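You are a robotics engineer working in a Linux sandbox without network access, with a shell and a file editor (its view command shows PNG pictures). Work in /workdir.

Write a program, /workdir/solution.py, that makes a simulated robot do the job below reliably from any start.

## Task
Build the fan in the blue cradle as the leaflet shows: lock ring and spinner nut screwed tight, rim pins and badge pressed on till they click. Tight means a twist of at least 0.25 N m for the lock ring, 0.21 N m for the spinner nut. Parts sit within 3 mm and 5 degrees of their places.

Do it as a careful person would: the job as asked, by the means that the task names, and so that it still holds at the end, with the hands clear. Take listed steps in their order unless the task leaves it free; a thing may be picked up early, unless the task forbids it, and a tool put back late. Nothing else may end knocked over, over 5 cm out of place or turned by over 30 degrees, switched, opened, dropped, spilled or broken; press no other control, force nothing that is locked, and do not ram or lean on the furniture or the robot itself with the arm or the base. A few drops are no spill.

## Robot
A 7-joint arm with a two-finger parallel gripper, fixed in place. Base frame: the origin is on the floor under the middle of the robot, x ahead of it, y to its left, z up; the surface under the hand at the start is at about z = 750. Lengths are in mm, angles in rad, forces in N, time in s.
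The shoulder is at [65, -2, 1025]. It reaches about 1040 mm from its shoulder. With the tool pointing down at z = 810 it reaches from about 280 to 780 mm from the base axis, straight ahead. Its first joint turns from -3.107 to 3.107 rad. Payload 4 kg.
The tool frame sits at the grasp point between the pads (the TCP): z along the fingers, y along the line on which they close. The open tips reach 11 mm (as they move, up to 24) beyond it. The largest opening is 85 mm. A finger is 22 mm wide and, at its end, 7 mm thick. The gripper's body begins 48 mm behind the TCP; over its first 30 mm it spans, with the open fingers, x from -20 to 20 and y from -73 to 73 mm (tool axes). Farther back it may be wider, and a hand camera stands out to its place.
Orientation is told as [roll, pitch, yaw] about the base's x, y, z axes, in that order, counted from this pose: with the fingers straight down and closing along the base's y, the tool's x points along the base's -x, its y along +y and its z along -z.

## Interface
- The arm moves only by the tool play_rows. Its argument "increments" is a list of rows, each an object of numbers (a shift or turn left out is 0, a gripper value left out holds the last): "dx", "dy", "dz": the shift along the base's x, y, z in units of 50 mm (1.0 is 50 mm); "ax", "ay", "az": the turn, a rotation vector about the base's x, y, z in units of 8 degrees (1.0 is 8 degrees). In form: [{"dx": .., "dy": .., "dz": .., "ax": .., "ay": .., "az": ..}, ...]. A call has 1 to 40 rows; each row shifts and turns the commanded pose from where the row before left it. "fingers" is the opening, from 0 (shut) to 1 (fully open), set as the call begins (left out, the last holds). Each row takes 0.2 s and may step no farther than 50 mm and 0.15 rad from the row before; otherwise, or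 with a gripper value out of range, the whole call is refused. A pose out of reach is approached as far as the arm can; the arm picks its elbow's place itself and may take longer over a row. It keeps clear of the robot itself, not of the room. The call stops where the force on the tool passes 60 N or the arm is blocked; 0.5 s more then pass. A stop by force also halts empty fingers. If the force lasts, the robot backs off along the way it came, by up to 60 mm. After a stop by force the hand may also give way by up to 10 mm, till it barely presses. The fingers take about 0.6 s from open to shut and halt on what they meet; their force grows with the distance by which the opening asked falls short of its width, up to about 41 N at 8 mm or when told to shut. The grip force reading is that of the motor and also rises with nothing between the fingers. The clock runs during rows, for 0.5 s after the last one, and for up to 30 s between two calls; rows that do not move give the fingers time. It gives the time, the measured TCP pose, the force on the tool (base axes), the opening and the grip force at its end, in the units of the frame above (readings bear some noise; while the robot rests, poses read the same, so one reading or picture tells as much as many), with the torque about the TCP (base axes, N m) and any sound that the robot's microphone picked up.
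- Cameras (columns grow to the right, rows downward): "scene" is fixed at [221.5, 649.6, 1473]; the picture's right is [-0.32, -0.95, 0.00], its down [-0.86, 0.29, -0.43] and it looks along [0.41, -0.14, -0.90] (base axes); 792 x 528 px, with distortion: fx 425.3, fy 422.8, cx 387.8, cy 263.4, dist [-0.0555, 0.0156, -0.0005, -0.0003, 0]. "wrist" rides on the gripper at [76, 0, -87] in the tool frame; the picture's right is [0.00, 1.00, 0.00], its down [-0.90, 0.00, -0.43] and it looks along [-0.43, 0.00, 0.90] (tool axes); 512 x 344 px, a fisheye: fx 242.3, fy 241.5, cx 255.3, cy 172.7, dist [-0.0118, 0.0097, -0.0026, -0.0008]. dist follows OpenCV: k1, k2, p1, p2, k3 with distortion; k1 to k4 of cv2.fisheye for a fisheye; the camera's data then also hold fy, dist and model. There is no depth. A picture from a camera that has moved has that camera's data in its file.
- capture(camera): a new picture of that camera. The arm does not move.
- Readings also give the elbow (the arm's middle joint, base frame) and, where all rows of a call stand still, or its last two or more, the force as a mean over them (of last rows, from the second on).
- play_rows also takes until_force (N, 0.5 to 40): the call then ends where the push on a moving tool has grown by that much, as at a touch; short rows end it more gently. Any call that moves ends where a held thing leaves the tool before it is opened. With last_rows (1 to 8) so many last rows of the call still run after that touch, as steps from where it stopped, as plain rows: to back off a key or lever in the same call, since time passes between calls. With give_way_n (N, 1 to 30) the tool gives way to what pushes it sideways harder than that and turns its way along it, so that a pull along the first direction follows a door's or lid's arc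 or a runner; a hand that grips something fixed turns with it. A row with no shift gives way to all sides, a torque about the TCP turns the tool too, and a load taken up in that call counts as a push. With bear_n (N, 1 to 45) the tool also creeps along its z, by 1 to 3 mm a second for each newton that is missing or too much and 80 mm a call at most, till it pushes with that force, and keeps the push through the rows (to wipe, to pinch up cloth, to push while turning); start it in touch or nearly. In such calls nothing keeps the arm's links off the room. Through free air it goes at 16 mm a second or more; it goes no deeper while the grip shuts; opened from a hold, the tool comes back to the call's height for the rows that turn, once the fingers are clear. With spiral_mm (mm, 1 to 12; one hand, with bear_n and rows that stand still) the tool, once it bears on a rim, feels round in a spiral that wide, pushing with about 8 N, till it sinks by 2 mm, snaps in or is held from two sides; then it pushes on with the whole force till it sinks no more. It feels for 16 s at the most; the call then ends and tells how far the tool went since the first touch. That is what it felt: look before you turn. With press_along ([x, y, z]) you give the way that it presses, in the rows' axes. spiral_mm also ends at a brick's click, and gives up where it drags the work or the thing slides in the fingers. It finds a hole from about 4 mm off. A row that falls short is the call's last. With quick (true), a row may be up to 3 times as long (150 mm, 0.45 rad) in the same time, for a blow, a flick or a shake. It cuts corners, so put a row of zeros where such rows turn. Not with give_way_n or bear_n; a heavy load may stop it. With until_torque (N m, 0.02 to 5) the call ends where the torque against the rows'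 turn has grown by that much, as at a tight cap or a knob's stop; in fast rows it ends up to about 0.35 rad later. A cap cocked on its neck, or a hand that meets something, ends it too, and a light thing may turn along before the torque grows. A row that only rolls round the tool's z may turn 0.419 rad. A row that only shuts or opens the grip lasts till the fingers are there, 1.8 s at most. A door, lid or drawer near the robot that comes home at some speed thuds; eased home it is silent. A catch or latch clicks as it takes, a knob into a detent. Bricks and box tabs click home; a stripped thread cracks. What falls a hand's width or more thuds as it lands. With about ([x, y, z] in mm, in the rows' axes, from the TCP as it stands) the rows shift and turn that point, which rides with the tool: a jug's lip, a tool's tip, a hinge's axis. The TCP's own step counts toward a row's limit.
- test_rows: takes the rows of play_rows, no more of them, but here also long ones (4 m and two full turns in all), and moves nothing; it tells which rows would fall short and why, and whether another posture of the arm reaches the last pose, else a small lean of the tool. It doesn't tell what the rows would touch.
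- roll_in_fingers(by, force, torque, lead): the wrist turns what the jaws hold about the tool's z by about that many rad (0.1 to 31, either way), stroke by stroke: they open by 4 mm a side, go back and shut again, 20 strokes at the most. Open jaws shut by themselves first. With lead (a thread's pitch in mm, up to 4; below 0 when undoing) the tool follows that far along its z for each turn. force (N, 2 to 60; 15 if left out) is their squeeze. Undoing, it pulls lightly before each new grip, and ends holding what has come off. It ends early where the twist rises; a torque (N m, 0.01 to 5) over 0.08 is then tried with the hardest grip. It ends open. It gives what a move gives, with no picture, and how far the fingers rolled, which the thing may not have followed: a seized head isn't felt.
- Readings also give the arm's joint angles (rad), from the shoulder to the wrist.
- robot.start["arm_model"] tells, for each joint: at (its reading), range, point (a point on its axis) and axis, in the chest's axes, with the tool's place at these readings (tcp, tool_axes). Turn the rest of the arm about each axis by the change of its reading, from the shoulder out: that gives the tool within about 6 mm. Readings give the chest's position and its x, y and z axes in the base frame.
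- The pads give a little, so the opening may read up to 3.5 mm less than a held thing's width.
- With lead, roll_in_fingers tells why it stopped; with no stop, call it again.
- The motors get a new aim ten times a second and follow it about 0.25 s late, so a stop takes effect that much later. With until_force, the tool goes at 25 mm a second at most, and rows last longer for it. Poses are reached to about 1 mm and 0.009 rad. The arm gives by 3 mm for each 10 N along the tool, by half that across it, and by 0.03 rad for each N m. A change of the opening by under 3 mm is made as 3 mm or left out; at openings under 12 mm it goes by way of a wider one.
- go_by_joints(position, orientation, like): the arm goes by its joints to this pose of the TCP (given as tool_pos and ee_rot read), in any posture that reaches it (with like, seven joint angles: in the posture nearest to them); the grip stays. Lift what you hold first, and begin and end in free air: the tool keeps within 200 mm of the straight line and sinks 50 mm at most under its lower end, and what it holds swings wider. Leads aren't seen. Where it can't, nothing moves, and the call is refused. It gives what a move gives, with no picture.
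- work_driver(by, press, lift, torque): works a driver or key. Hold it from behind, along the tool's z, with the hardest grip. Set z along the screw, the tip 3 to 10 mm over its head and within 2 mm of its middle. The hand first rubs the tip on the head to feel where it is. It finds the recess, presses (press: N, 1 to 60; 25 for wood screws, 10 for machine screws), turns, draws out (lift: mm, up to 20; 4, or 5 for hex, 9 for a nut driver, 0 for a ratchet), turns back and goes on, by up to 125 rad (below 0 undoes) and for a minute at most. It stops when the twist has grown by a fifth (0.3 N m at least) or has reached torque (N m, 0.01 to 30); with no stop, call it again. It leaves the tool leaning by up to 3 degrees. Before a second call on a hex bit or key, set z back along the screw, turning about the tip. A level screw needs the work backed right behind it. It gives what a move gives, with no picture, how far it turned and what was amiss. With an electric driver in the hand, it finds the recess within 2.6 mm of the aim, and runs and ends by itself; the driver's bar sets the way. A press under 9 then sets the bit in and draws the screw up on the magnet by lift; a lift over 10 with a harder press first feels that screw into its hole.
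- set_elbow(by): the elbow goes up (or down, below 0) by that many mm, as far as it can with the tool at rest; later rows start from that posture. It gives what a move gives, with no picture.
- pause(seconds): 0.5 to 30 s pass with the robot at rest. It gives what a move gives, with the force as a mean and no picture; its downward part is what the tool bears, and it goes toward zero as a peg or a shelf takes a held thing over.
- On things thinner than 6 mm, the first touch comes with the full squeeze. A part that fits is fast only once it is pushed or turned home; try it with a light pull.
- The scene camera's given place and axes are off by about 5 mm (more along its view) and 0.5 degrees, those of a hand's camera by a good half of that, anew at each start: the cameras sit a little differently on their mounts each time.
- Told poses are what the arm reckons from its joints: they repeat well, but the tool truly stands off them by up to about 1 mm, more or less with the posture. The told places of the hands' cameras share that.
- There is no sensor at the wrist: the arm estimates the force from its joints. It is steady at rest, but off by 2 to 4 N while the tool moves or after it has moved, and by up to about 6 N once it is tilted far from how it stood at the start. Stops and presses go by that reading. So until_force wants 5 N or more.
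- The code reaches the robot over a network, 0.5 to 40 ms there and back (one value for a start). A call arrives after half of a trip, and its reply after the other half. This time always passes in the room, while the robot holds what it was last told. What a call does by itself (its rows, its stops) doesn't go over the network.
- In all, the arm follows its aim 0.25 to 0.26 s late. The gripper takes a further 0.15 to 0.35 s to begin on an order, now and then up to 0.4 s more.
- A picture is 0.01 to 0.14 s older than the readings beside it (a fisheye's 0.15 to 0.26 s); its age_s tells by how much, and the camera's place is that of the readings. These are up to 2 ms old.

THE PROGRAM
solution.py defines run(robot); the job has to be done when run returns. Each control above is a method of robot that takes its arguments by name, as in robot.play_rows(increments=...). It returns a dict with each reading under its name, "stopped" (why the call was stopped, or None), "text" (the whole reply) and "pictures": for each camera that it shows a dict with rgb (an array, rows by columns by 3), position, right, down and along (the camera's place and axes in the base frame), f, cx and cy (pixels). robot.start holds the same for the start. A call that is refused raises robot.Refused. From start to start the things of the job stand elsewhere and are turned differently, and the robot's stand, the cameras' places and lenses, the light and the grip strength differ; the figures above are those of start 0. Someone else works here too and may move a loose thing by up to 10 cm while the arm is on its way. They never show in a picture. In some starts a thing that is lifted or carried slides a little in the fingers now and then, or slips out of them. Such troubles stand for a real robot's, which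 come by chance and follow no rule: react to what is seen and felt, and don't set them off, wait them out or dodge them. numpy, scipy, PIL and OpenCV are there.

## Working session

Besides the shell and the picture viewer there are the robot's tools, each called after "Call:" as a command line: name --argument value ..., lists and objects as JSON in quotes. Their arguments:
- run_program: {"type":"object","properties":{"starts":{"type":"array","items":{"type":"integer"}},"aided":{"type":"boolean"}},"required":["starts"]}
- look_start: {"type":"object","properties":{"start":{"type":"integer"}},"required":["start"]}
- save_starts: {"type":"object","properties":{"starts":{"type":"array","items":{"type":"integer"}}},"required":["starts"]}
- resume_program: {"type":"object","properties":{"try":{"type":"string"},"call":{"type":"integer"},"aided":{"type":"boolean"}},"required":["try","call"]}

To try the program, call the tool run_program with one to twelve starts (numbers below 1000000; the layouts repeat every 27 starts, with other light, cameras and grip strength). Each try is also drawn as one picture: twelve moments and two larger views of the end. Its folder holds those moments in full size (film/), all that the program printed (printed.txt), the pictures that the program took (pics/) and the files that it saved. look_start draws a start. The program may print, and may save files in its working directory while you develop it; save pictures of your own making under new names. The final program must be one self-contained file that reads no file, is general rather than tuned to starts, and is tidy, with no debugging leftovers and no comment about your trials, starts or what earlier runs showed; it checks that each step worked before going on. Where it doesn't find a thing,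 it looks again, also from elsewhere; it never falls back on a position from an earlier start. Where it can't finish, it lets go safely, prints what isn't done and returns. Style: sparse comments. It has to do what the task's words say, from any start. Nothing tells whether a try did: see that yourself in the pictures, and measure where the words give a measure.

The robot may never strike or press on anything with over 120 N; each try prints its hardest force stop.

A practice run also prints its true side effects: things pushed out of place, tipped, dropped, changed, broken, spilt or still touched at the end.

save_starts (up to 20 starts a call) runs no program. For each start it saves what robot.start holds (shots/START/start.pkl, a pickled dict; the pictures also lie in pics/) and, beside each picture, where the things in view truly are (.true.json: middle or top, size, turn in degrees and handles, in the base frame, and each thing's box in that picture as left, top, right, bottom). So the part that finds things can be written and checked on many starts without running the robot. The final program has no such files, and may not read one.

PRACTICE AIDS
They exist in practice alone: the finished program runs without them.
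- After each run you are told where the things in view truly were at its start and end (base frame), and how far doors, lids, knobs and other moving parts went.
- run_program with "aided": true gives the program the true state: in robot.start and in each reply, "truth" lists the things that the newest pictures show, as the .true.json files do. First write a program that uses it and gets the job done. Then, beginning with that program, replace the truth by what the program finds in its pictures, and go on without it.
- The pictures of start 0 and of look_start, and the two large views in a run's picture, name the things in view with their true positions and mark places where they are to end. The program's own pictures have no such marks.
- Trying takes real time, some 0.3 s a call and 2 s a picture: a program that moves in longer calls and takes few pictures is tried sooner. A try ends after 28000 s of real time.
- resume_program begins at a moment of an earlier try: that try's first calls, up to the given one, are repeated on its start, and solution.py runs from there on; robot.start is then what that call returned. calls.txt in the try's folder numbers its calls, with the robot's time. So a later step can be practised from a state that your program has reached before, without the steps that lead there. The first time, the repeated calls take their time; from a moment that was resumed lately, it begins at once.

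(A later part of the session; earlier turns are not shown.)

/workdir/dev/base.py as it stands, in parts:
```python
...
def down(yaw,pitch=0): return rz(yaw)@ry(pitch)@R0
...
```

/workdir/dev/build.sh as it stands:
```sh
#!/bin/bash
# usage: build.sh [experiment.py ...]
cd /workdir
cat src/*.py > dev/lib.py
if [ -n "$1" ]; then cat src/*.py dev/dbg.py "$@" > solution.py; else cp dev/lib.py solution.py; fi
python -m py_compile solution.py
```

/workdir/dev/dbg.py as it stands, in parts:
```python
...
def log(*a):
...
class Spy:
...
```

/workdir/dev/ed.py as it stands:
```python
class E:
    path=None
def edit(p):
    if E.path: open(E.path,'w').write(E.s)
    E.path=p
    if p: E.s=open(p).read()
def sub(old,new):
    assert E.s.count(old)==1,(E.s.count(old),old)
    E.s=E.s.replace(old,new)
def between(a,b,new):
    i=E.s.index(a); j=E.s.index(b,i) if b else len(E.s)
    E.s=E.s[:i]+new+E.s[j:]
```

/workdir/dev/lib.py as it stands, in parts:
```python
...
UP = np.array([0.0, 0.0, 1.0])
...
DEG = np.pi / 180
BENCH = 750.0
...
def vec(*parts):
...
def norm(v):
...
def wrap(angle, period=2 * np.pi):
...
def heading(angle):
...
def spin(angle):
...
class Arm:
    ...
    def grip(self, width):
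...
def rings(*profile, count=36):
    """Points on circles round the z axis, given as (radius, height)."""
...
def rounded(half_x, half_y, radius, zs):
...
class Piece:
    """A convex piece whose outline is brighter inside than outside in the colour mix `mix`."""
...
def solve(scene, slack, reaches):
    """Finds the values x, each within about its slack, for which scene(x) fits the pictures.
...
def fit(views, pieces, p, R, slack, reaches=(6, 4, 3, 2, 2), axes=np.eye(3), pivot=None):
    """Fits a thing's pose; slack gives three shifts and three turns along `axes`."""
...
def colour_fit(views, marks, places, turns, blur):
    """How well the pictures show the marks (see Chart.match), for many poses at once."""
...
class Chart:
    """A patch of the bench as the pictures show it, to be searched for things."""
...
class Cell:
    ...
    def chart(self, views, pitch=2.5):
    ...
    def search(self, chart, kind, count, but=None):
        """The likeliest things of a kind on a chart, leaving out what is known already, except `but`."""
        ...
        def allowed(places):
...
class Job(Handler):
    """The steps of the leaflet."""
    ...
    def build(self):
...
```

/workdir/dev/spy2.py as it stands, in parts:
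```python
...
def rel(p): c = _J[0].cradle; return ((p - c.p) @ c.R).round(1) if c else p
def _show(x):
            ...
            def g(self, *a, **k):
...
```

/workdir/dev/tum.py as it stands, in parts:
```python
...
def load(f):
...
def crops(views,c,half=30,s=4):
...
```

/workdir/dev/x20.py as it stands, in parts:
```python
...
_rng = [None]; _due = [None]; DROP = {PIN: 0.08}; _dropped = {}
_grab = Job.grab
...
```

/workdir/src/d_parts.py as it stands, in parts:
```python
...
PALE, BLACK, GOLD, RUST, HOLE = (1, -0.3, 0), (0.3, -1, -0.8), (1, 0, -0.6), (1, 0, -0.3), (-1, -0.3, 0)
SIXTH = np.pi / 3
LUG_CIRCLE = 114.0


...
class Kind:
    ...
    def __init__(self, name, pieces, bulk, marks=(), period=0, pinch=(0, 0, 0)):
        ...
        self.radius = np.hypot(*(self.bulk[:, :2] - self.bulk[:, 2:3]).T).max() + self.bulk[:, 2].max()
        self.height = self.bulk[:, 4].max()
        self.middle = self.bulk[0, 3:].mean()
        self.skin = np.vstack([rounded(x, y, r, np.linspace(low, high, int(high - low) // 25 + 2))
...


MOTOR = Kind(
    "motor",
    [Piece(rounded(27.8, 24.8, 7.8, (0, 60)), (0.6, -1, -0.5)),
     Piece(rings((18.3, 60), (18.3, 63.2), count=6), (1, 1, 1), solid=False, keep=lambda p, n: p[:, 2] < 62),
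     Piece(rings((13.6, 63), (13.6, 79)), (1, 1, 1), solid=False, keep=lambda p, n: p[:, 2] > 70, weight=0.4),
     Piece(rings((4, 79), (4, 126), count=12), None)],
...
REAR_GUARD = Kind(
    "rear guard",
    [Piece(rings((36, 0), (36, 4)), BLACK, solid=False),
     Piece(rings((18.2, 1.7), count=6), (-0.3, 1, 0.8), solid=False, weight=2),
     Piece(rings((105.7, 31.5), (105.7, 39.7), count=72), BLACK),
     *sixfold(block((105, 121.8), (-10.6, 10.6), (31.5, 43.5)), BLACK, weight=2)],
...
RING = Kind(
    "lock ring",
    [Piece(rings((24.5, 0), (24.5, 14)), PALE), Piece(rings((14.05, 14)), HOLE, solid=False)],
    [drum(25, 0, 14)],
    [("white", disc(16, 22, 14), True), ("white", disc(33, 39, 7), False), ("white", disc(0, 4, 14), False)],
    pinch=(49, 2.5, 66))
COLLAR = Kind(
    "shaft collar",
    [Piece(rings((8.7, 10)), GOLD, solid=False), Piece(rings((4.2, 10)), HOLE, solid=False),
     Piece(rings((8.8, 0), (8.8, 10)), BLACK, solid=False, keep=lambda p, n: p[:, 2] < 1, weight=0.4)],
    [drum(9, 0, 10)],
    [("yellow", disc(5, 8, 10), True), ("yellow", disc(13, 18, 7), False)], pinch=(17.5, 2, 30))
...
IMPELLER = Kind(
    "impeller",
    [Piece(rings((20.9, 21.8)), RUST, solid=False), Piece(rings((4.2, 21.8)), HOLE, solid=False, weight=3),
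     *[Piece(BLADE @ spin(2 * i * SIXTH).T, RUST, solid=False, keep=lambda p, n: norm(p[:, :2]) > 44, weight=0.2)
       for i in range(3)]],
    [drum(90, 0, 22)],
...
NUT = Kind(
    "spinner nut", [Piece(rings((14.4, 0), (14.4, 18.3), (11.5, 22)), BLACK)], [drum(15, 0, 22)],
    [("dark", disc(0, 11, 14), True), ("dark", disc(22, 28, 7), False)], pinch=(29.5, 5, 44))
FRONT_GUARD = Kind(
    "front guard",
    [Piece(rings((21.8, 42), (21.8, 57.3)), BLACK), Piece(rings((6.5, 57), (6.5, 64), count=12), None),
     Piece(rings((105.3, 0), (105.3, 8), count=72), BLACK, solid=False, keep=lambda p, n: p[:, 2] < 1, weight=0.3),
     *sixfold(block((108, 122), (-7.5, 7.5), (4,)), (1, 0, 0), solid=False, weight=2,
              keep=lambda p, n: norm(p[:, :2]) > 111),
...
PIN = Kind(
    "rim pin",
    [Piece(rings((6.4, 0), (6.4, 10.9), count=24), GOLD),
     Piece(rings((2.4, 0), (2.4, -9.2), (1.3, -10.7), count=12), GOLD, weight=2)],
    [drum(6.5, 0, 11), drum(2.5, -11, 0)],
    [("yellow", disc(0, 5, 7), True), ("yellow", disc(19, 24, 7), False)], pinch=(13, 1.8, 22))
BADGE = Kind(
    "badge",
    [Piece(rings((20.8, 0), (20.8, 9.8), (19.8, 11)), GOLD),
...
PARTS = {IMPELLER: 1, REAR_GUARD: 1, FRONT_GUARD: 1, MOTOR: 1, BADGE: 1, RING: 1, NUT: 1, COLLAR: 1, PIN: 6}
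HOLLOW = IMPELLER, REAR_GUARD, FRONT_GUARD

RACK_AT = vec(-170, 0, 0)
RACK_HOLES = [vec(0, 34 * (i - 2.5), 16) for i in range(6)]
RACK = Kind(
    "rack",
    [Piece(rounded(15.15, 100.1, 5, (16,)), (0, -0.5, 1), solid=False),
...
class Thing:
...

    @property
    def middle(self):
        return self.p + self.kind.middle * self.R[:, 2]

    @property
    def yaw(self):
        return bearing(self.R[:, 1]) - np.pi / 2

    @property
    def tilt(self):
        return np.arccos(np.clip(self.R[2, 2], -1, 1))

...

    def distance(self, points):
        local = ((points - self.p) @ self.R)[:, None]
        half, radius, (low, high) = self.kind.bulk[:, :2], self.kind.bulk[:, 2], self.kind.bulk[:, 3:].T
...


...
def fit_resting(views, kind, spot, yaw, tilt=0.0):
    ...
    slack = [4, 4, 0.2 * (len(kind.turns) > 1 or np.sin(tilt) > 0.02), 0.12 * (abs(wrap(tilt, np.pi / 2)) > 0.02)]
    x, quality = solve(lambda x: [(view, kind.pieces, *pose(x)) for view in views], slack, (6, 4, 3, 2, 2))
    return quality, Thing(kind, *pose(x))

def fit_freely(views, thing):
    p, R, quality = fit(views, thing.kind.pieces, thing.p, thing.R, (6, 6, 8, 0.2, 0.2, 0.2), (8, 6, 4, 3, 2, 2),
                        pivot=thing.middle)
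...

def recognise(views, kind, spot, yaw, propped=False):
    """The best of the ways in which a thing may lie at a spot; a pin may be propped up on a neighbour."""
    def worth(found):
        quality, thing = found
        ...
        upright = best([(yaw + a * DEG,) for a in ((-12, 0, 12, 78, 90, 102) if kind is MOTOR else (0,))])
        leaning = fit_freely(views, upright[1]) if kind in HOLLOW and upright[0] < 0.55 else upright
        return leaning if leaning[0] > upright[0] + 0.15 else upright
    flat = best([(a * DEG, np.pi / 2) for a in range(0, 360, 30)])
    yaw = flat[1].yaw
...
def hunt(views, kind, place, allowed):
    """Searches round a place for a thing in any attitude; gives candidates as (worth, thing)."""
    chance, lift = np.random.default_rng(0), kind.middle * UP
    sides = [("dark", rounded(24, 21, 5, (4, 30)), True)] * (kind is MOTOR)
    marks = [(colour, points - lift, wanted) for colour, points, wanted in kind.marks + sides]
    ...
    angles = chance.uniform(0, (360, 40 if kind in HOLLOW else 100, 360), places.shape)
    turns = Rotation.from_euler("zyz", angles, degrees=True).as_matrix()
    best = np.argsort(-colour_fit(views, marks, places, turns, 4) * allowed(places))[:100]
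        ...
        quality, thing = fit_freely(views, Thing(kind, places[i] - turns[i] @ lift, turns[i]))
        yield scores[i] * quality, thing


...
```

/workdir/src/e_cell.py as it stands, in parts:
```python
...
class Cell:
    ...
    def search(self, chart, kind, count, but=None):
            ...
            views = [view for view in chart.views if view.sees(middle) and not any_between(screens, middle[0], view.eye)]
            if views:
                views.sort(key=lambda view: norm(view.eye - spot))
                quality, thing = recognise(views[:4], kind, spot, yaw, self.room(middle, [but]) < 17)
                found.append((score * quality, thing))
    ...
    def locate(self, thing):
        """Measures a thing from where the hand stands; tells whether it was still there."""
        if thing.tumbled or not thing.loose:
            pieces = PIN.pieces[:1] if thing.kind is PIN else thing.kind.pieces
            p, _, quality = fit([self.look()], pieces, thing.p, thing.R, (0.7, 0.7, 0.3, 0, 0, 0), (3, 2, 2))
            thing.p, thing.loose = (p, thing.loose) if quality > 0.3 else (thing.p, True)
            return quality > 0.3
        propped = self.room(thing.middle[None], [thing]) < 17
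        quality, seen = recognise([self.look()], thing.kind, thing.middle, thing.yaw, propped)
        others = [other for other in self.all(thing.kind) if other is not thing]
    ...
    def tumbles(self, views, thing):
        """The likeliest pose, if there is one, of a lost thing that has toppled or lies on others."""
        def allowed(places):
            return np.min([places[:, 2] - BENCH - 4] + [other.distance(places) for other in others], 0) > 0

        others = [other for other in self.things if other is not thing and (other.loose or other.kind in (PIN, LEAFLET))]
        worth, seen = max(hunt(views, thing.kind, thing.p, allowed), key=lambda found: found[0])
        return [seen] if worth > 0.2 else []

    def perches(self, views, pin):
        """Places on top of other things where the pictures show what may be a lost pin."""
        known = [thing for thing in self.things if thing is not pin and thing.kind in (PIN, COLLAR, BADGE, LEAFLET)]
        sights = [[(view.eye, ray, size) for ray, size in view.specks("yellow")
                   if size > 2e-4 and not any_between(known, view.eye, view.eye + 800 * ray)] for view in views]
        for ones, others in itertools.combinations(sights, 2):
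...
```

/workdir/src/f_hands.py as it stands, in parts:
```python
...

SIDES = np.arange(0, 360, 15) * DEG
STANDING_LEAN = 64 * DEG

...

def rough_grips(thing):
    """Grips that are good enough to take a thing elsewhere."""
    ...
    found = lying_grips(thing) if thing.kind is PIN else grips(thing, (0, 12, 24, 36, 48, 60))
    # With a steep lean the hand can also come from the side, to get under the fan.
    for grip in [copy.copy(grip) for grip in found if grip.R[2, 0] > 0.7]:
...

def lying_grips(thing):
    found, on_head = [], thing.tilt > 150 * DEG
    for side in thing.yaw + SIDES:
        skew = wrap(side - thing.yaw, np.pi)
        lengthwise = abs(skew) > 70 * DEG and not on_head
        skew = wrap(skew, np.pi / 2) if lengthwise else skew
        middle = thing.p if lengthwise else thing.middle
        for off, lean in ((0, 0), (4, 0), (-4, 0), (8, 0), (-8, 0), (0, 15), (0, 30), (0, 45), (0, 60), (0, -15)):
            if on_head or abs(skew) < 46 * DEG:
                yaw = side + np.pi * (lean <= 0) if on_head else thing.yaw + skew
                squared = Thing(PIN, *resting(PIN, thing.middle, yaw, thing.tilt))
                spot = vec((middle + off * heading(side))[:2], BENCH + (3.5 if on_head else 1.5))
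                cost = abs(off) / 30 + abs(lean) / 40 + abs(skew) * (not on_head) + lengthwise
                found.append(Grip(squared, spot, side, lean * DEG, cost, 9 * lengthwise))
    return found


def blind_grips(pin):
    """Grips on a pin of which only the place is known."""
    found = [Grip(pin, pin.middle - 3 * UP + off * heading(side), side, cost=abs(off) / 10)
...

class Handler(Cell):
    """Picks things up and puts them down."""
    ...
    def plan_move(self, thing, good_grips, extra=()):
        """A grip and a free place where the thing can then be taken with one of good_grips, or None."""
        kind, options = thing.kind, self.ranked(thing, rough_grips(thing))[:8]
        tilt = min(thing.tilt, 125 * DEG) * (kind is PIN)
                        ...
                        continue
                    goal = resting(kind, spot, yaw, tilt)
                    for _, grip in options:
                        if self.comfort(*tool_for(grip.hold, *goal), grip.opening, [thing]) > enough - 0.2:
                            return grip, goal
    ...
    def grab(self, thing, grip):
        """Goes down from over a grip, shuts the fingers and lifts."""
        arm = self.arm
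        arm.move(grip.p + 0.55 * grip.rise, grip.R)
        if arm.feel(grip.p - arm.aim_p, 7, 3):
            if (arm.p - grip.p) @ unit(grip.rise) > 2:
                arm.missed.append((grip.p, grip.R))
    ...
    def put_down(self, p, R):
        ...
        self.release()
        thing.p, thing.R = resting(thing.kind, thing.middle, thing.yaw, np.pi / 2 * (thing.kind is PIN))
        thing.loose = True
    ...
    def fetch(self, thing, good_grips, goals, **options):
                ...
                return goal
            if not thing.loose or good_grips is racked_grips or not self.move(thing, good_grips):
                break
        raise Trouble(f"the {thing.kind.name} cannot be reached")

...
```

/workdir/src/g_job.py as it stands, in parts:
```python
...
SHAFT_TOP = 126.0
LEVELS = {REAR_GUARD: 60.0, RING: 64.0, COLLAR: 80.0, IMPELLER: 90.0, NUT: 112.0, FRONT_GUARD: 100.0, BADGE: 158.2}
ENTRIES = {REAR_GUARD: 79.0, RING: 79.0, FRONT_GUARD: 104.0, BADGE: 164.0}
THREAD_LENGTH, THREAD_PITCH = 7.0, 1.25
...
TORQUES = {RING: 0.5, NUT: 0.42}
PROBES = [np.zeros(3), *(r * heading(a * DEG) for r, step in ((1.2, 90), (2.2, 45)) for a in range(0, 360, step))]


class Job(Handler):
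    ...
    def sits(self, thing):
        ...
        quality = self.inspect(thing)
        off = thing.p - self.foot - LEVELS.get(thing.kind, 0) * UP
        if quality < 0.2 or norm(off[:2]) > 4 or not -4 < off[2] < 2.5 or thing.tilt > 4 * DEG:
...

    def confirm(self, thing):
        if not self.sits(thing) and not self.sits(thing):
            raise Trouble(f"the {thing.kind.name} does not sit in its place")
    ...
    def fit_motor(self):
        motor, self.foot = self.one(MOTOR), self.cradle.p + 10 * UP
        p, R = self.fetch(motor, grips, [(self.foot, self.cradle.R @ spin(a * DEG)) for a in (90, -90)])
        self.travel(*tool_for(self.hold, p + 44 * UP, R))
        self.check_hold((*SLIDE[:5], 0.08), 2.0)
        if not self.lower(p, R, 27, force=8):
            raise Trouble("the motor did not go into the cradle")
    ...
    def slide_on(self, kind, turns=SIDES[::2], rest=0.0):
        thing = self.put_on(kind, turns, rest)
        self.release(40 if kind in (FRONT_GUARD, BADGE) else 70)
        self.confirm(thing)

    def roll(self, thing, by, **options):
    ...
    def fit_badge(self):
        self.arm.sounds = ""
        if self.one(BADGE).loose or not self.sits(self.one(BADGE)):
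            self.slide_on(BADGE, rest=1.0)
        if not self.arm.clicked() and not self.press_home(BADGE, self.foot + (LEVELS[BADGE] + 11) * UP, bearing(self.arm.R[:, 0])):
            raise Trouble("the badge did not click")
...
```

View /tmp/c.png

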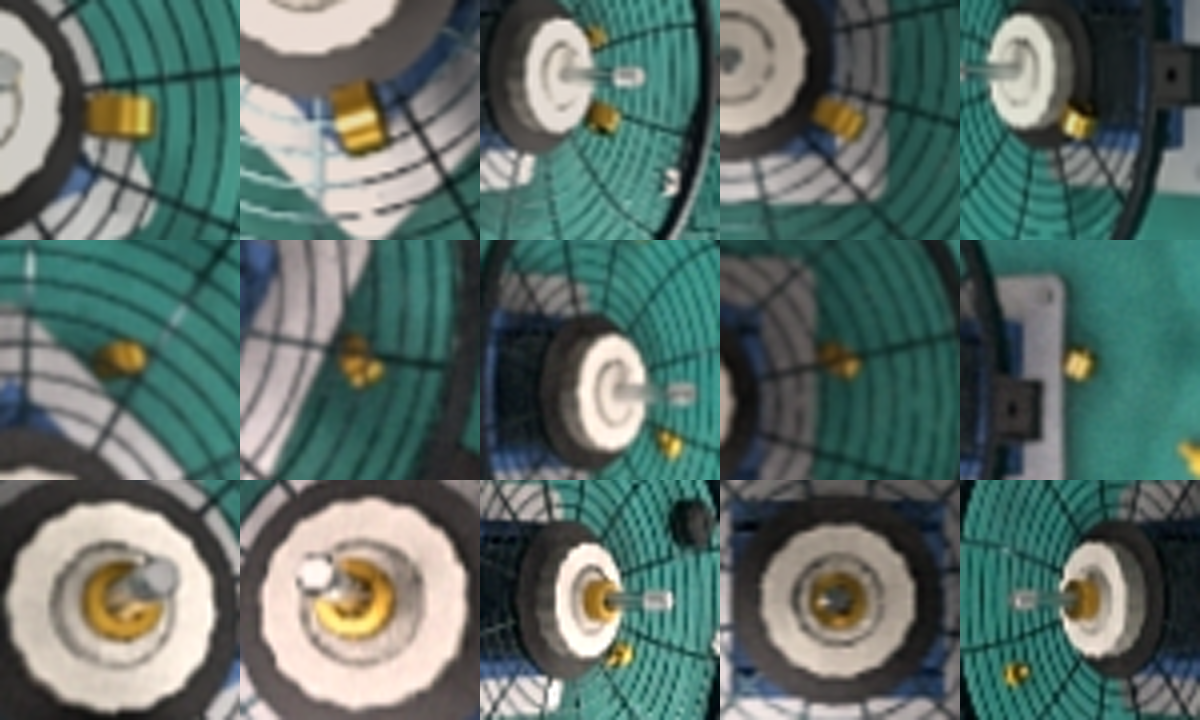

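```bash
cd /workdir && cp -r src src_w9 && PYTHONPATH=dev python - <<'E'
from ed import *
edit('src/d_parts.py')
sub('''HOLLOW = IMPELLER, REAR_GUARD, FRONT_GUARD
''','''HOLLOW = IMPELLER, REAR_GUARD, FRONT_GUARD
# The outline of a small part on its side, and the hole that shows when it is upside down.
FALLEN = {RING: RING.pieces[:1], COLLAR: [Piece(rings((8.75, 0), (8.75, 10)), GOLD)],
          NUT: [NUT.pieces[0], Piece(rings((4.2, 0)), HOLE, solid=False, weight=2)],
          BADGE: [BADGE.pieces[0], Piece(rings((7, 0)), HOLE, solid=False, weight=2)]}
''')
sub('''        self.height = self.bulk[:, 4].max()
''','''        self.height, self.length = self.bulk[:, 4].max(), np.ptp(self.bulk[:, 3:])
''')
sub('''    def distance(self, points):
''','''    @property
    def lift(self):
        return self.p[2] + (self.kind.skin @ self.R[2]).min() - BENCH

    @property
    def pieces(self):
        fallen = self.kind in FALLEN and self.tilt > 45 * DEG
        return FALLEN[self.kind][:1 + (self.tilt > 135 * DEG)] if fallen else self.kind.pieces

    def distance(self, points):
''')
sub('''    x, quality = solve(lambda x: [(view, kind.pieces, *pose(x)) for view in views], slack, (6, 4, 3, 2, 2))
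''','''    pieces = Thing(kind, *pose(np.zeros(4))).pieces
    x, quality = solve(lambda x: [(view, pieces, *pose(x)) for view in views], slack, (6, 4, 3, 2, 2))
''')
sub("fit(views, thing.kind.pieces, thing.p, thing.R, (6, 6, 8,","fit(views, thing.pieces, thing.p, thing.R, (6, 6, 8,")
between('def recognise(','    def worth(','''def recognise(views, kind, spot, yaw, propped=False, fallen=False):
    """The best of the ways in which a thing may lie at a spot; a pin may be propped up on a neighbour."""
''')
between("        leaning = fit_freely(","    flat = best(",'''        other = fit_freely(views, upright[1]) if kind in HOLLOW and upright[0] < 0.55 else upright
        if fallen and kind in FALLEN and upright[0] < 0.8:
            other = best([(a, np.pi / 2) for a in SIDES[::2]] + [(0, np.pi)] * (len(FALLEN[kind]) > 1))
        return other if other[0] > upright[0] + 0.15 else upright
''')
sub("best([(a * DEG, np.pi / 2) for a in range(0, 360, 30)])","best([(a, np.pi / 2) for a in SIDES[::2]])")
sub('''SIXTH = np.pi / 3
''','''SIXTH = np.pi / 3
SIDES = np.arange(0, 360, 15) * DEG
''')
between("    sides = [(\"dark\"","    turns = Rotation",'''    marks = kind.marks + [("dark", rounded(24, 21, 5, (4, 30)), True)] * (kind is MOTOR)
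    if kind in FALLEN:
        marks = [marks[0], (marks[0][0], marks[0][1] * [1, 1, 0], True), marks[1]]
    marks = [(colour, points - lift, wanted) for colour, points, wanted in marks]
    places = vec(place[:2], BENCH) + chance.uniform((-170, -170, 5), (170, 170, 180), (20000, 3))
    angles = chance.uniform(0, (360, 60 if kind in HOLLOW else 180 if kind is BADGE else 100, 360), places.shape)
''')
edit('src/e_cell.py')
sub('''            if views:
                views.sort(''','''            if len(views) > (kind is NUT):
                views.sort(''')
sub("self.room(middle, [but]) < 17)","self.room(middle, [but]) < 17, but is not None)")
sub('''        if thing.tumbled or not thing.loose:
            pieces = PIN.pieces[:1] if thing.kind is PIN else thing.kind.pieces
''','''        if not thing.loose or thing.tumbled and (thing.kind not in FALLEN or thing.lift > 4):
            pieces = PIN.pieces[:1] if thing.kind is PIN else thing.pieces
''')
sub("thing.middle, thing.yaw, propped)","thing.middle, thing.yaw, propped, True)")
sub('''        others = [other for other in self.things if other is not thing and (other.loose or other.kind in (PIN, LEAFLET))]
''','''        others = [other for other in self.things if other is not thing and (other.loose or other.kind in (PIN, LEAFLET))
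                  and (other.kind not in HOLLOW or thing.kind in (*HOLLOW, NUT))]
''')
edit('src/f_hands.py')
sub('''SIDES = np.arange(0, 360, 15) * DEG
''','')
between('def rough_grips(','    # With a steep','''def rough_grips(thing, lying):
    """Grips that are good enough to take a thing elsewhere, where it is to stand or to lie."""
    if thing.tumbled and not (lying and thing.kind in FALLEN):
        return tumbled_grips(thing)
    found = lying_grips(thing) if lying else grips(thing, (0, 12, 24, 36, 48, 60))
''')
between('def lying_grips(','def blind_grips','''def lying_grips(thing):
    kind, found, on_head, lift = thing.kind, [], thing.tilt > 150 * DEG, thing.lift * UP
    for side in thing.yaw + SIDES:
        skew = wrap(side - thing.yaw, np.pi)
        lengthwise = abs(skew) > 70 * DEG and not on_head
        skew = wrap(skew, np.pi / 2) if lengthwise else skew
        middle = thing.p if lengthwise and kind is PIN else thing.middle
        for off, lean in ((0, 0), (4, 0), (-4, 0), (8, 0), (-8, 0), (0, 15), (0, 30), (0, 45), (0, 60), (0, -15)):
            if on_head or abs(skew) < 46 * DEG:
                yaw = side + np.pi * (lean <= 0) if on_head else thing.yaw + skew
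                p, R = resting(kind, thing.middle, yaw, thing.tilt)
                spot = vec((middle + off * heading(side))[:2], BENCH + (3.5 if on_head else max(1.5, kind.radius - 7)))
                cost = abs(off) / 30 + abs(lean) / 40 + abs(skew) * (not on_head) + lengthwise
                found.append(Grip(Thing(kind, p + lift, R), spot + lift, side, lean * DEG, cost,
                                  (kind.length - kind.width) * lengthwise))
    return found


''')
between('''        kind, options = thing.kind, self.ranked(thing, rough_grips(thing))[:8]''','''                    goal = resting(kind, spot, yaw, tilt)''','''        kind, lying = thing.kind, good_grips is standing_grip
        tilt = min(thing.tilt, 125 * DEG) if kind is PIN else np.pi / 2 * lying
        options = [grip for _, grip in self.ranked(thing, rough_grips(thing, lying)) if clears_bench(grip, kind, tilt)][:8]
        for enough in (1.75, 1.3, 0.5) if options else ():
            for spot in self.free_spots(thing, extra):
                for yaw in thing.yaw + np.array(sorted(wrap(SIDES[::2]), key=abs)):
                    there = Thing(kind, *resting(kind, spot, yaw, np.pi / 2 * lying))
                    if not any(self.comfort(g.p, g.R, g.opening, [thing], extra) > enough for g in good_grips(there)):
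                        if len(kind.turns) == 1 and not lying:
                            break
                        continue
''')
sub('''                    for _, grip in options:
''','''                    for grip in options:
''')
sub('''class Handler(Cell):''','''def clears_bench(grip, kind, tilt):
    """Whether the hand stays off the bench when it sets a thing down at this tilt."""
    p, R = tool_for(grip.hold, *resting(kind, np.zeros(3), 0, tilt))
    return (hand_skin(grip.opening) @ R[2]).min() + p[2] > BENCH - 3


class Handler(Cell):''')
sub("thing.middle, thing.yaw, np.pi / 2 * (thing.kind is PIN))","thing.middle, thing.yaw, np.pi / 2 * (thing.kind is PIN or thing.tilt > 1))")
sub('''            if not thing.loose or good_grips is racked_grips or not self.move(thing, good_grips):
                break
''','''            if not thing.loose or good_grips is racked_grips:
                break
            if not (self.move(thing, good_grips) or thing.tumbled and self.move(thing, standing_grip)):
                break
''')
edit('src/g_job.py')
sub('''PROBES = [np.zeros(3), *(r * heading(a * DEG) for r, step in ((1.2, 90), (2.2, 45)) for a in range(0, 360, step))]
''','''PROBES = [np.zeros(3), *(r * heading(a * DEG) for r, step in ((1.2, 90), (2.2, 45)) for a in range(0, 360, step))]
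TWISTS = [(PROBES[0], a * DEG) for a in (2.5, -2.5, 5, -5)]
''')
sub('''        arm = self.arm
        for probe in PROBES:
            arm.move(*tool_for(self.hold, p + probe + (entry + 2.5) * UP, R))
''','''        arm, tries = self.arm, [(probe, 0) for probe in PROBES]
        if self.held.kind is MOTOR:
            tries[1:1] = TWISTS
        for probe, twist in tries:
            arm.move(*tool_for(self.hold, p + probe + (entry + 2.5) * UP, spin(twist) @ R))
''')
sub('''    def confirm(self, thing):
''','''    def placed(self, thing):
        """Whether a part is in its place already, as it may be after a fall or a step that broke off."""
        guess = Thing(thing.kind, self.foot + LEVELS[thing.kind] * UP, spin(thing.yaw))
        if norm(thing.p - guess.p) > 15 or not self.sits(guess):
            return False
        thing.p, thing.R, thing.loose = guess.p, guess.R, False
        return True

    def confirm(self, thing):
''')
sub("LEVELS.get(thing.kind, 0)","LEVELS[thing.kind]")
sub('''LEVELS = {REAR_GUARD: 60.0, RING: 64.0, COLLAR: 80.0, IMPELLER: 90.0, NUT: 112.0, FRONT_GUARD: 100.0, BADGE: 158.2}
ENTRIES = {REAR_GUARD: 79.0, RING: 79.0, FRONT_GUARD: 104.0, BADGE: 164.0}''','''LEVELS = {MOTOR: 0, REAR_GUARD: 60, RING: 64, COLLAR: 80, IMPELLER: 90, NUT: 112, FRONT_GUARD: 100, BADGE: 158.2}
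ENTRIES = {REAR_GUARD: 79, RING: 79, FRONT_GUARD: 104, BADGE: 164}''')
sub('''        p, R = self.fetch(motor, grips,''','''        if self.placed(motor):
            return
        p, R = self.fetch(motor, grips,''')
sub("if not self.lower(p, R, 27, force=8):","if not self.lower(p, R, 27, 9, 8):")
sub('''        thing = self.put_on(kind, turns, rest)
        self.release(40 if kind in (FRONT_GUARD, BADGE) else 70)
        self.confirm(thing)
''','''        if not self.placed(self.one(kind)):
            thing = self.put_on(kind, turns, rest)
            self.release(40 if kind in (FRONT_GUARD, BADGE) else 70)
            self.confirm(thing)
''')
sub('''        if self.one(BADGE).loose or not self.sits(self.one(BADGE)):
            self.slide_on(BADGE, rest=1.0)
''','''        self.slide_on(BADGE, rest=1.0)
''')
edit(None)
E
dev/build.sh
cat > dev/t_tum.py <<'E'
exec(open('/workdir/dev/tum.py').read())
done=set()
for f in sorted(sum((glob.glob(f'/workdir/runs/{p}*/tumble*.pkl') for p in sys.argv[1:]),[])):
    job,thing,views,t=load(f)
    if not t: continue
    key=(f.split('/')[-2],tuple(np.round(t['centre'])))
    if key in done: continue
    done.add(key); c=job.cradle; rel=lambda p:((p-c.p)@c.R).round(1)
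    W=[]; _h=hunt
    def hunt(*a):
        for x in _h(*a): W.append(x); yield x
    t0=time.time(); r=job.tumbles(views,thing); hunt=_h; w,s=max(W,key=lambda x:x[0])
    print(f[14:-4],t['name'],rel(vec(t['centre'])),t['tilt'],'->','%.2f'%w,rel(s.p+s.R[:,2]*s.kind.height/2),'%.0f'%(s.tilt/DEG),'lift %.0f'%s.lift,'%.0fs'%(time.time()-t0),len(views))
E
OMP_NUM_THREADS=1 python dev/t_tum.py 065
```

```text
065_start78/tumble1 dished rear guard [ -0.2 -21.3 101. ] 34 -> 0.15 [  0.4 -20.6 100. ] 34 lift 35 7s 5
065_start78/tumble2 dished rear guard [35.9 41.7 95. ] 54 -> 0.02 [-259.7  -17.5   80.6] 47 lift -2 6s 5
065_start79/tumble1 fan motor [ 0.6  0.6 73. ] 0 -> 0.40 [ 0.  -0.9 73.1] 7 lift 7 4s 5
065_start79/tumble11 fan motor [-96.5 322.3  69. ] 3 -> 0.19 [-96.2 321.   69.5] 2 lift 5 4s 5
065_start83/tumble1 shaft collar [-20.3 -36.6  83. ] 90 -> 0.20 [236.1 -61.1  47.7] 54 lift 38 3s 5
065_start86/tumble1 fan motor [-0.6  0.1 73. ] 0 -> 0.38 [-1.3  0.6 76.6] 9 lift 10 4s 5
065_start86/tumble2 shaft collar [ 0.1 -0.6 95. ] 0 -> 0.29 [-0.3 -0.4 97.3] 5 lift 92 4s 5
065_start86/tumble3 small impeller [ 12.1  24.1 132. ] 15 -> 0.85 [ 18.9  25.2 130.5] 14 lift 98 5s 5
065_start89/tumble1 fan motor [ -93.2 -325.7  107. ] 4 -> 0.45 [ -93.5 -325.6  107.5] 3 lift 43 4s 5
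065_start89/tumble2 small impeller [  8.4   1.  111. ] 0 -> 0.64 [ -0.2  -0.3 110.6] 0 lift 99 5s 5
065_start89/tumble3 small impeller [  7.7   1.7 111. ] 0 -> 0.67 [ -0.5   0.1 110.8] 0 lift 99 5s 5
065_start90/tumble1 shaft collar [ 18.2 -75.6   9. ] 90 -> 0.22 [262.4 -17.2  43.8] 135 lift 34 4s 5
```

```bash
cd /workdir && cat > dev/t_crop2.py <<'E'
exec(open('/workdir/dev/tum.py').read())
rows=[]
for f,p in (('065_start83/tumble1',(236,-61,48)),('065_start90/tumble1',(262,-17,44))):
    job,thing,views,t=load('/workdir/runs/'+f+'.pkl'); c=job.cradle; P=c.p+c.R@vec(p); rows.append(crops(views[:5],P))
    print([(o.kind.name,o.distance(P[None]).round()) for o in job.things if o.distance(P[None])<60])
cv2.imwrite('/tmp/c.png',np.vstack(rows))
E
python dev/t_crop2.py
```

```text
[('leaflet', array([-6.]))]
[('leaflet', array([-10.]))]
```

View /tmp/c.png

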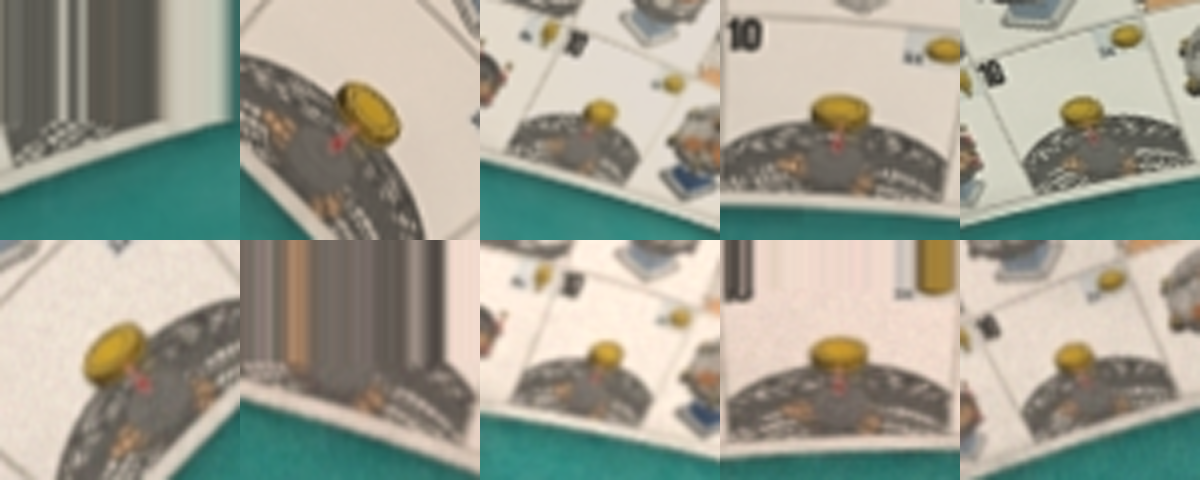

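```bash
cd /workdir && PYTHONPATH=dev python - <<'E'
from ed import *
edit('src/d_parts.py')
sub('''        yield scores[i] * quality, thing
''','''        middle = thing.middle[None]
        yield quality * (colour_fit(views, marks, middle, thing.R[None], 0.2) * allowed(middle))[0], thing
''')
edit('dev/t_tum.py')
E.s+='''    near=[(round(w,2),round(o.tilt/DEG),round(fit(views,o.pieces,o.p,o.R,(.1,)*3+(0,)*3,(2,))[2],2)) for w,o in sorted(W,key=lambda x:-x[0]) if norm(o.p+o.R[:,2]*o.kind.height/2-vec(t['centre']))<10]
    print('      near',len(near),near[:3],'false %.2f'%max([w for w,o in W if norm(o.p+o.R[:,2]*o.kind.height/2-vec(t['centre']))>=10],default=0))
'''
edit(None)
E
dev/build.sh; OMP_NUM_THREADS=1 python dev/t_tum.py 065 | sed 's/np.float[0-9]*//g'
```

```text
065_start78/tumble1 dished rear guard [ -0.2 -21.3 101. ] 34 -> 0.37 [  0.4 -20.6 100. ] 34 lift 35 7s 5
      near 1 [((0.37), 34, 0.65)] false 0.03
065_start78/tumble2 dished rear guard [35.9 41.7 95. ] 54 -> 0.02 [-290.    -6.   109.4] 39 lift 38 6s 5
      near 0 [] false 0.02
065_start79/tumble1 fan motor [ 0.6  0.6 73. ] 0 -> 0.38 [ 0.  -0.9 73.1] 7 lift 7 5s 5
      near 30 [((0.38), 7, 0.53), ((0.38), 7, 0.54), ((0.35), 7, 0.48)] false 0.00
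065_start79/tumble11 fan motor [-96.5 322.3  69. ] 3 -> 0.17 [-96.2 321.   69.5] 2 lift 5 4s 5
      near 10 [((0.17), 2, 0.24), ((0.16), 2, 0.24), ((0.16), 2, 0.24)] false 0.11
065_start83/tumble1 shaft collar [-20.3 -36.6  83. ] 90 -> 0.12 [-17.3 -37.7  82.2] 43 lift 72 4s 5
      near 20 [((0.12), 43, 0.49), ((0.11), 45, 0.47), ((0.11), 46, 0.3)] false 0.00
065_start86/tumble1 fan motor [-0.6  0.1 73. ] 0 -> 0.34 [-1.3  0.6 76.6] 9 lift 10 4s 5
      near 22 [((0.34), 9, 0.53), ((0.34), 9, 0.53), ((0.34), 8, 0.53)] false 0.16
065_start86/tumble2 shaft collar [ 0.1 -0.6 95. ] 0 -> 0.26 [-0.3 -0.4 97.2] 5 lift 91 4s 5
      near 29 [((0.26), 5, 0.48), ((0.26), 5, 0.48), ((0.26), 5, 0.49)] false 0.00
065_start86/tumble3 small impeller [ 12.1  24.1 132. ] 15 -> 0.83 [ 18.9  25.2 130.6] 14 lift 98 5s 5
      near 30 [((0.83), 14, 0.87), ((0.83), 14, 0.87), ((0.83), 14, 0.87)] false 0.00
065_start89/tumble1 fan motor [ -93.2 -325.7  107. ] 4 -> 0.43 [ -93.5 -325.6  107.5] 3 lift 43 4s 5
      near 30 [((0.43), 3, 0.6), ((0.43), 3, 0.6), ((0.43), 3, 0.6)] false 0.00
065_start89/tumble2 small impeller [  8.4   1.  111. ] 0 -> 0.62 [ -0.2  -0.3 110.6] 0 lift 99 5s 5
      near 30 [((0.62), 0, 0.67), ((0.62), 0, 0.67), ((0.62), 0, 0.67)] false 0.00
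065_start89/tumble3 small impeller [  7.7   1.7 111. ] 0 -> 0.64 [ -0.5   0.1 110.8] 0 lift 99 5s 5
      near 30 [((0.64), 0, 0.68), ((0.64), 0, 0.68), ((0.64), 0, 0.68)] false 0.00
065_start90/tumble1 shaft collar [ 18.2 -75.6   9. ] 90 -> 0.02 [206.6 -92.7 122.3] 115 lift 112 4s 5
      near 0 [] false 0.02
```

```bash
cd /workdir && PYTHONPATH=dev python - <<'E'
from ed import *
edit('src/d_parts.py')
between('''    if kind in FALLEN:
        marks = [marks[0]''','''    places = vec(place''','''    marks = [(colour, points - lift, wanted) for colour, points, wanted in marks]
    if kind in FALLEN:
        marks = [(marks[0][0], (kind.skin - lift) * scale, scale < 1) for scale in (0.85, 2)]
''')
edit('dev/t_tum.py')
E.s+='''    place=vec(thing.p[:2],BENCH)
    for ch in (Chart(views[:2],place,0,(150+thing.kind.radius,)*2), job.chart(views[2:5])): print('      search',[(rel(o.middle),round(o.tilt/DEG)) for o in job.search(ch,thing.kind,1,thing)],end='')
    print()
'''
sub("    if not t: continue","    if not t or os.environ.get('K','') not in t['name']: continue")
edit(None)
E
dev/build.sh; K=collar OMP_NUM_THREADS=1 python dev/t_tum.py 065 | sed 's/np.float[0-9]*//g'
```

```text
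065_start83/tumble1 shaft collar [-20.3 -36.6  83. ] 90 -> 0.28 [-18.6 -36.7  82.7] 84 lift 73 3s 5
      near 14 [((0.28), 84, 0.5), ((0.27), 93, 0.5), ((0.27), 96, 0.51)] false 0.00
      search []      search []
065_start86/tumble2 shaft collar [ 0.1 -0.6 95. ] 0 -> 0.36 [-0.3 -0.4 97. ] 5 lift 91 3s 5
      near 30 [((0.36), 5, 0.48), ((0.35), 5, 0.48), ((0.35), 5, 0.49)] false 0.00
      search []      search []
065_start90/tumble1 shaft collar [ 18.2 -75.6   9. ] 90 -> 0.18 [ 202.6 -101.7  141.1] 56 lift 131 2s 5
      near 0 [] false 0.18
      search []      search []
```

```bash
cd /workdir && PYTHONPATH=dev python - <<'E'
from ed import *
edit('src/d_parts.py')
sub("np.random.default_rng(0)","np.random.default_rng(len(views))")
edit('src/e_cell.py')
sub('''(p, thing.loose) if quality > 0.3 else (thing.p, True)
            return quality > 0.3''','''(p, thing.loose) if quality > 0.2 else (thing.p, True)
            return quality > 0.2''')
between("        def allowed(places):","    def perches",'''        def allowed(places):
            free, borne = (np.min([places[:, 2] - BENCH - 4] + [other.distance(places) for other in things], 0)
                           for things in (decoys + self.all(LEAFLET), others))
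            return (free > 0) & (borne < thing.kind.radius + 8)

        others = [other for other in self.things if other is not thing and other.kind is not LEAFLET]
        decoys = [other for other in others if (other.loose or other.kind is PIN)
                  and (other.kind not in HOLLOW or thing.kind in (*HOLLOW, NUT))]
        worth, seen = max(hunt(views, thing.kind, thing.p, allowed), key=lambda found: found[0])
        return [seen] if worth > 0.12 else []

''')
edit(None)
E
cat > dev/x22.py <<'E'
# mid-travel drops of two kinds per start; no pins
Job.rack_pins = functools.wraps(Job.rack_pins)(lambda self: None)
Job.fit_pin = functools.wraps(Job.fit_pin)(lambda self: None)
_SETS = [(MOTOR, REAR_GUARD), (RING, COLLAR), (IMPELLER, NUT), (FRONT_GUARD, BADGE)]; _set = [None]
class Done(Exception): pass
def grab(self, thing, grip):
    if _rng[0] is None:
        _rng[0] = np.random.default_rng(int(abs(self.cradle.p[0] * 1000))); _set[0] = _SETS[_rng[0].integers(len(_SETS))]; log('SET', _show(_set[0]))
    _grab(self, thing, grip)
Job.grab = grab
_travel2 = Job.travel
def travel(self, p, R):
    k = self.held and self.held.kind
    if k and k in _set[0] and _dropped.get(k, 0) < 3 and norm((p + R @ self.hold[0] - self.cradle.p)[:2]) < 10 < norm(p - self.arm.p):
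        n = len(self.route(p, R)); _due[0] = self.arm.reply['time'] + 0.2 * _rng[0].integers(3, max(4, min(n - 1, 13))) + 0.05
    return _travel2(self, p, R)
Job.travel = travel
_sits = Job.sits
def sits(self, thing):
    r = _sits(self, thing)
    if r and thing.kind is _set[0][-1] and thing.kind is not BADGE: raise Done
    return r
Job.sits = sits
def run(robot):
    job = Job(Spy(robot))
    try: job.build()
    except Done: print('done')
    except Exception: log(_tb.format_exc()); print(_tb.format_exc())
E
dev/build.sh dev/spy2.py dev/x11.py dev/x20.py dev/x22.py; OMP_NUM_THREADS=1 python dev/t_tum.py 065 | grep -v "^  " | cut -c1-130
```

```text
065_start78/tumble1 dished rear guard [ -0.2 -21.3 101. ] 34 -> 0.02 [  8.8 -50.5 138.2] 77 lift 22 7s 5
065_start78/tumble2 dished rear guard [35.9 41.7 95. ] 54 -> 0.05 [ 76.3  -9.8 136.5] 70 lift 26 7s 5
065_start79/tumble1 fan motor [ 0.6  0.6 73. ] 0 -> 0.38 [-0.  -0.9 73.1] 7 lift 7 5s 5
065_start79/tumble11 fan motor [-96.5 322.3  69. ] 3 -> 0.16 [-96.3 321.   69.5] 2 lift 5 4s 5
065_start83/tumble1 shaft collar [-20.3 -36.6  83. ] 90 -> 0.31 [-19.  -37.4  81.3] 82 lift 72 3s 5
065_start86/tumble1 fan motor [-0.6  0.1 73. ] 0 -> 0.34 [-1.3  0.6 76.6] 9 lift 9 5s 5
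065_start86/tumble2 shaft collar [ 0.1 -0.6 95. ] 0 -> 0.36 [-0.3 -0.4 97.2] 5 lift 91 3s 5
065_start86/tumble3 small impeller [ 12.1  24.1 132. ] 15 -> 0.83 [ 18.9  25.2 130.6] 14 lift 98 5s 5
065_start89/tumble1 fan motor [ -93.2 -325.7  107. ] 4 -> 0.43 [ -93.5 -325.6  107.5] 3 lift 43 5s 5
065_start89/tumble2 small impeller [  8.4   1.  111. ] 0 -> 0.62 [ -0.2  -0.3 110.6] 0 lift 99 5s 5
065_start89/tumble3 small impeller [  7.7   1.7 111. ] 0 -> 0.64 [ -0.5   0.1 110.8] 0 lift 99 5s 5
065_start90/tumble1 shaft collar [ 18.2 -75.6   9. ] 90 -> 0.00 [ -28.6 -143.9    7.7] 99 lift -2 3s 5
```

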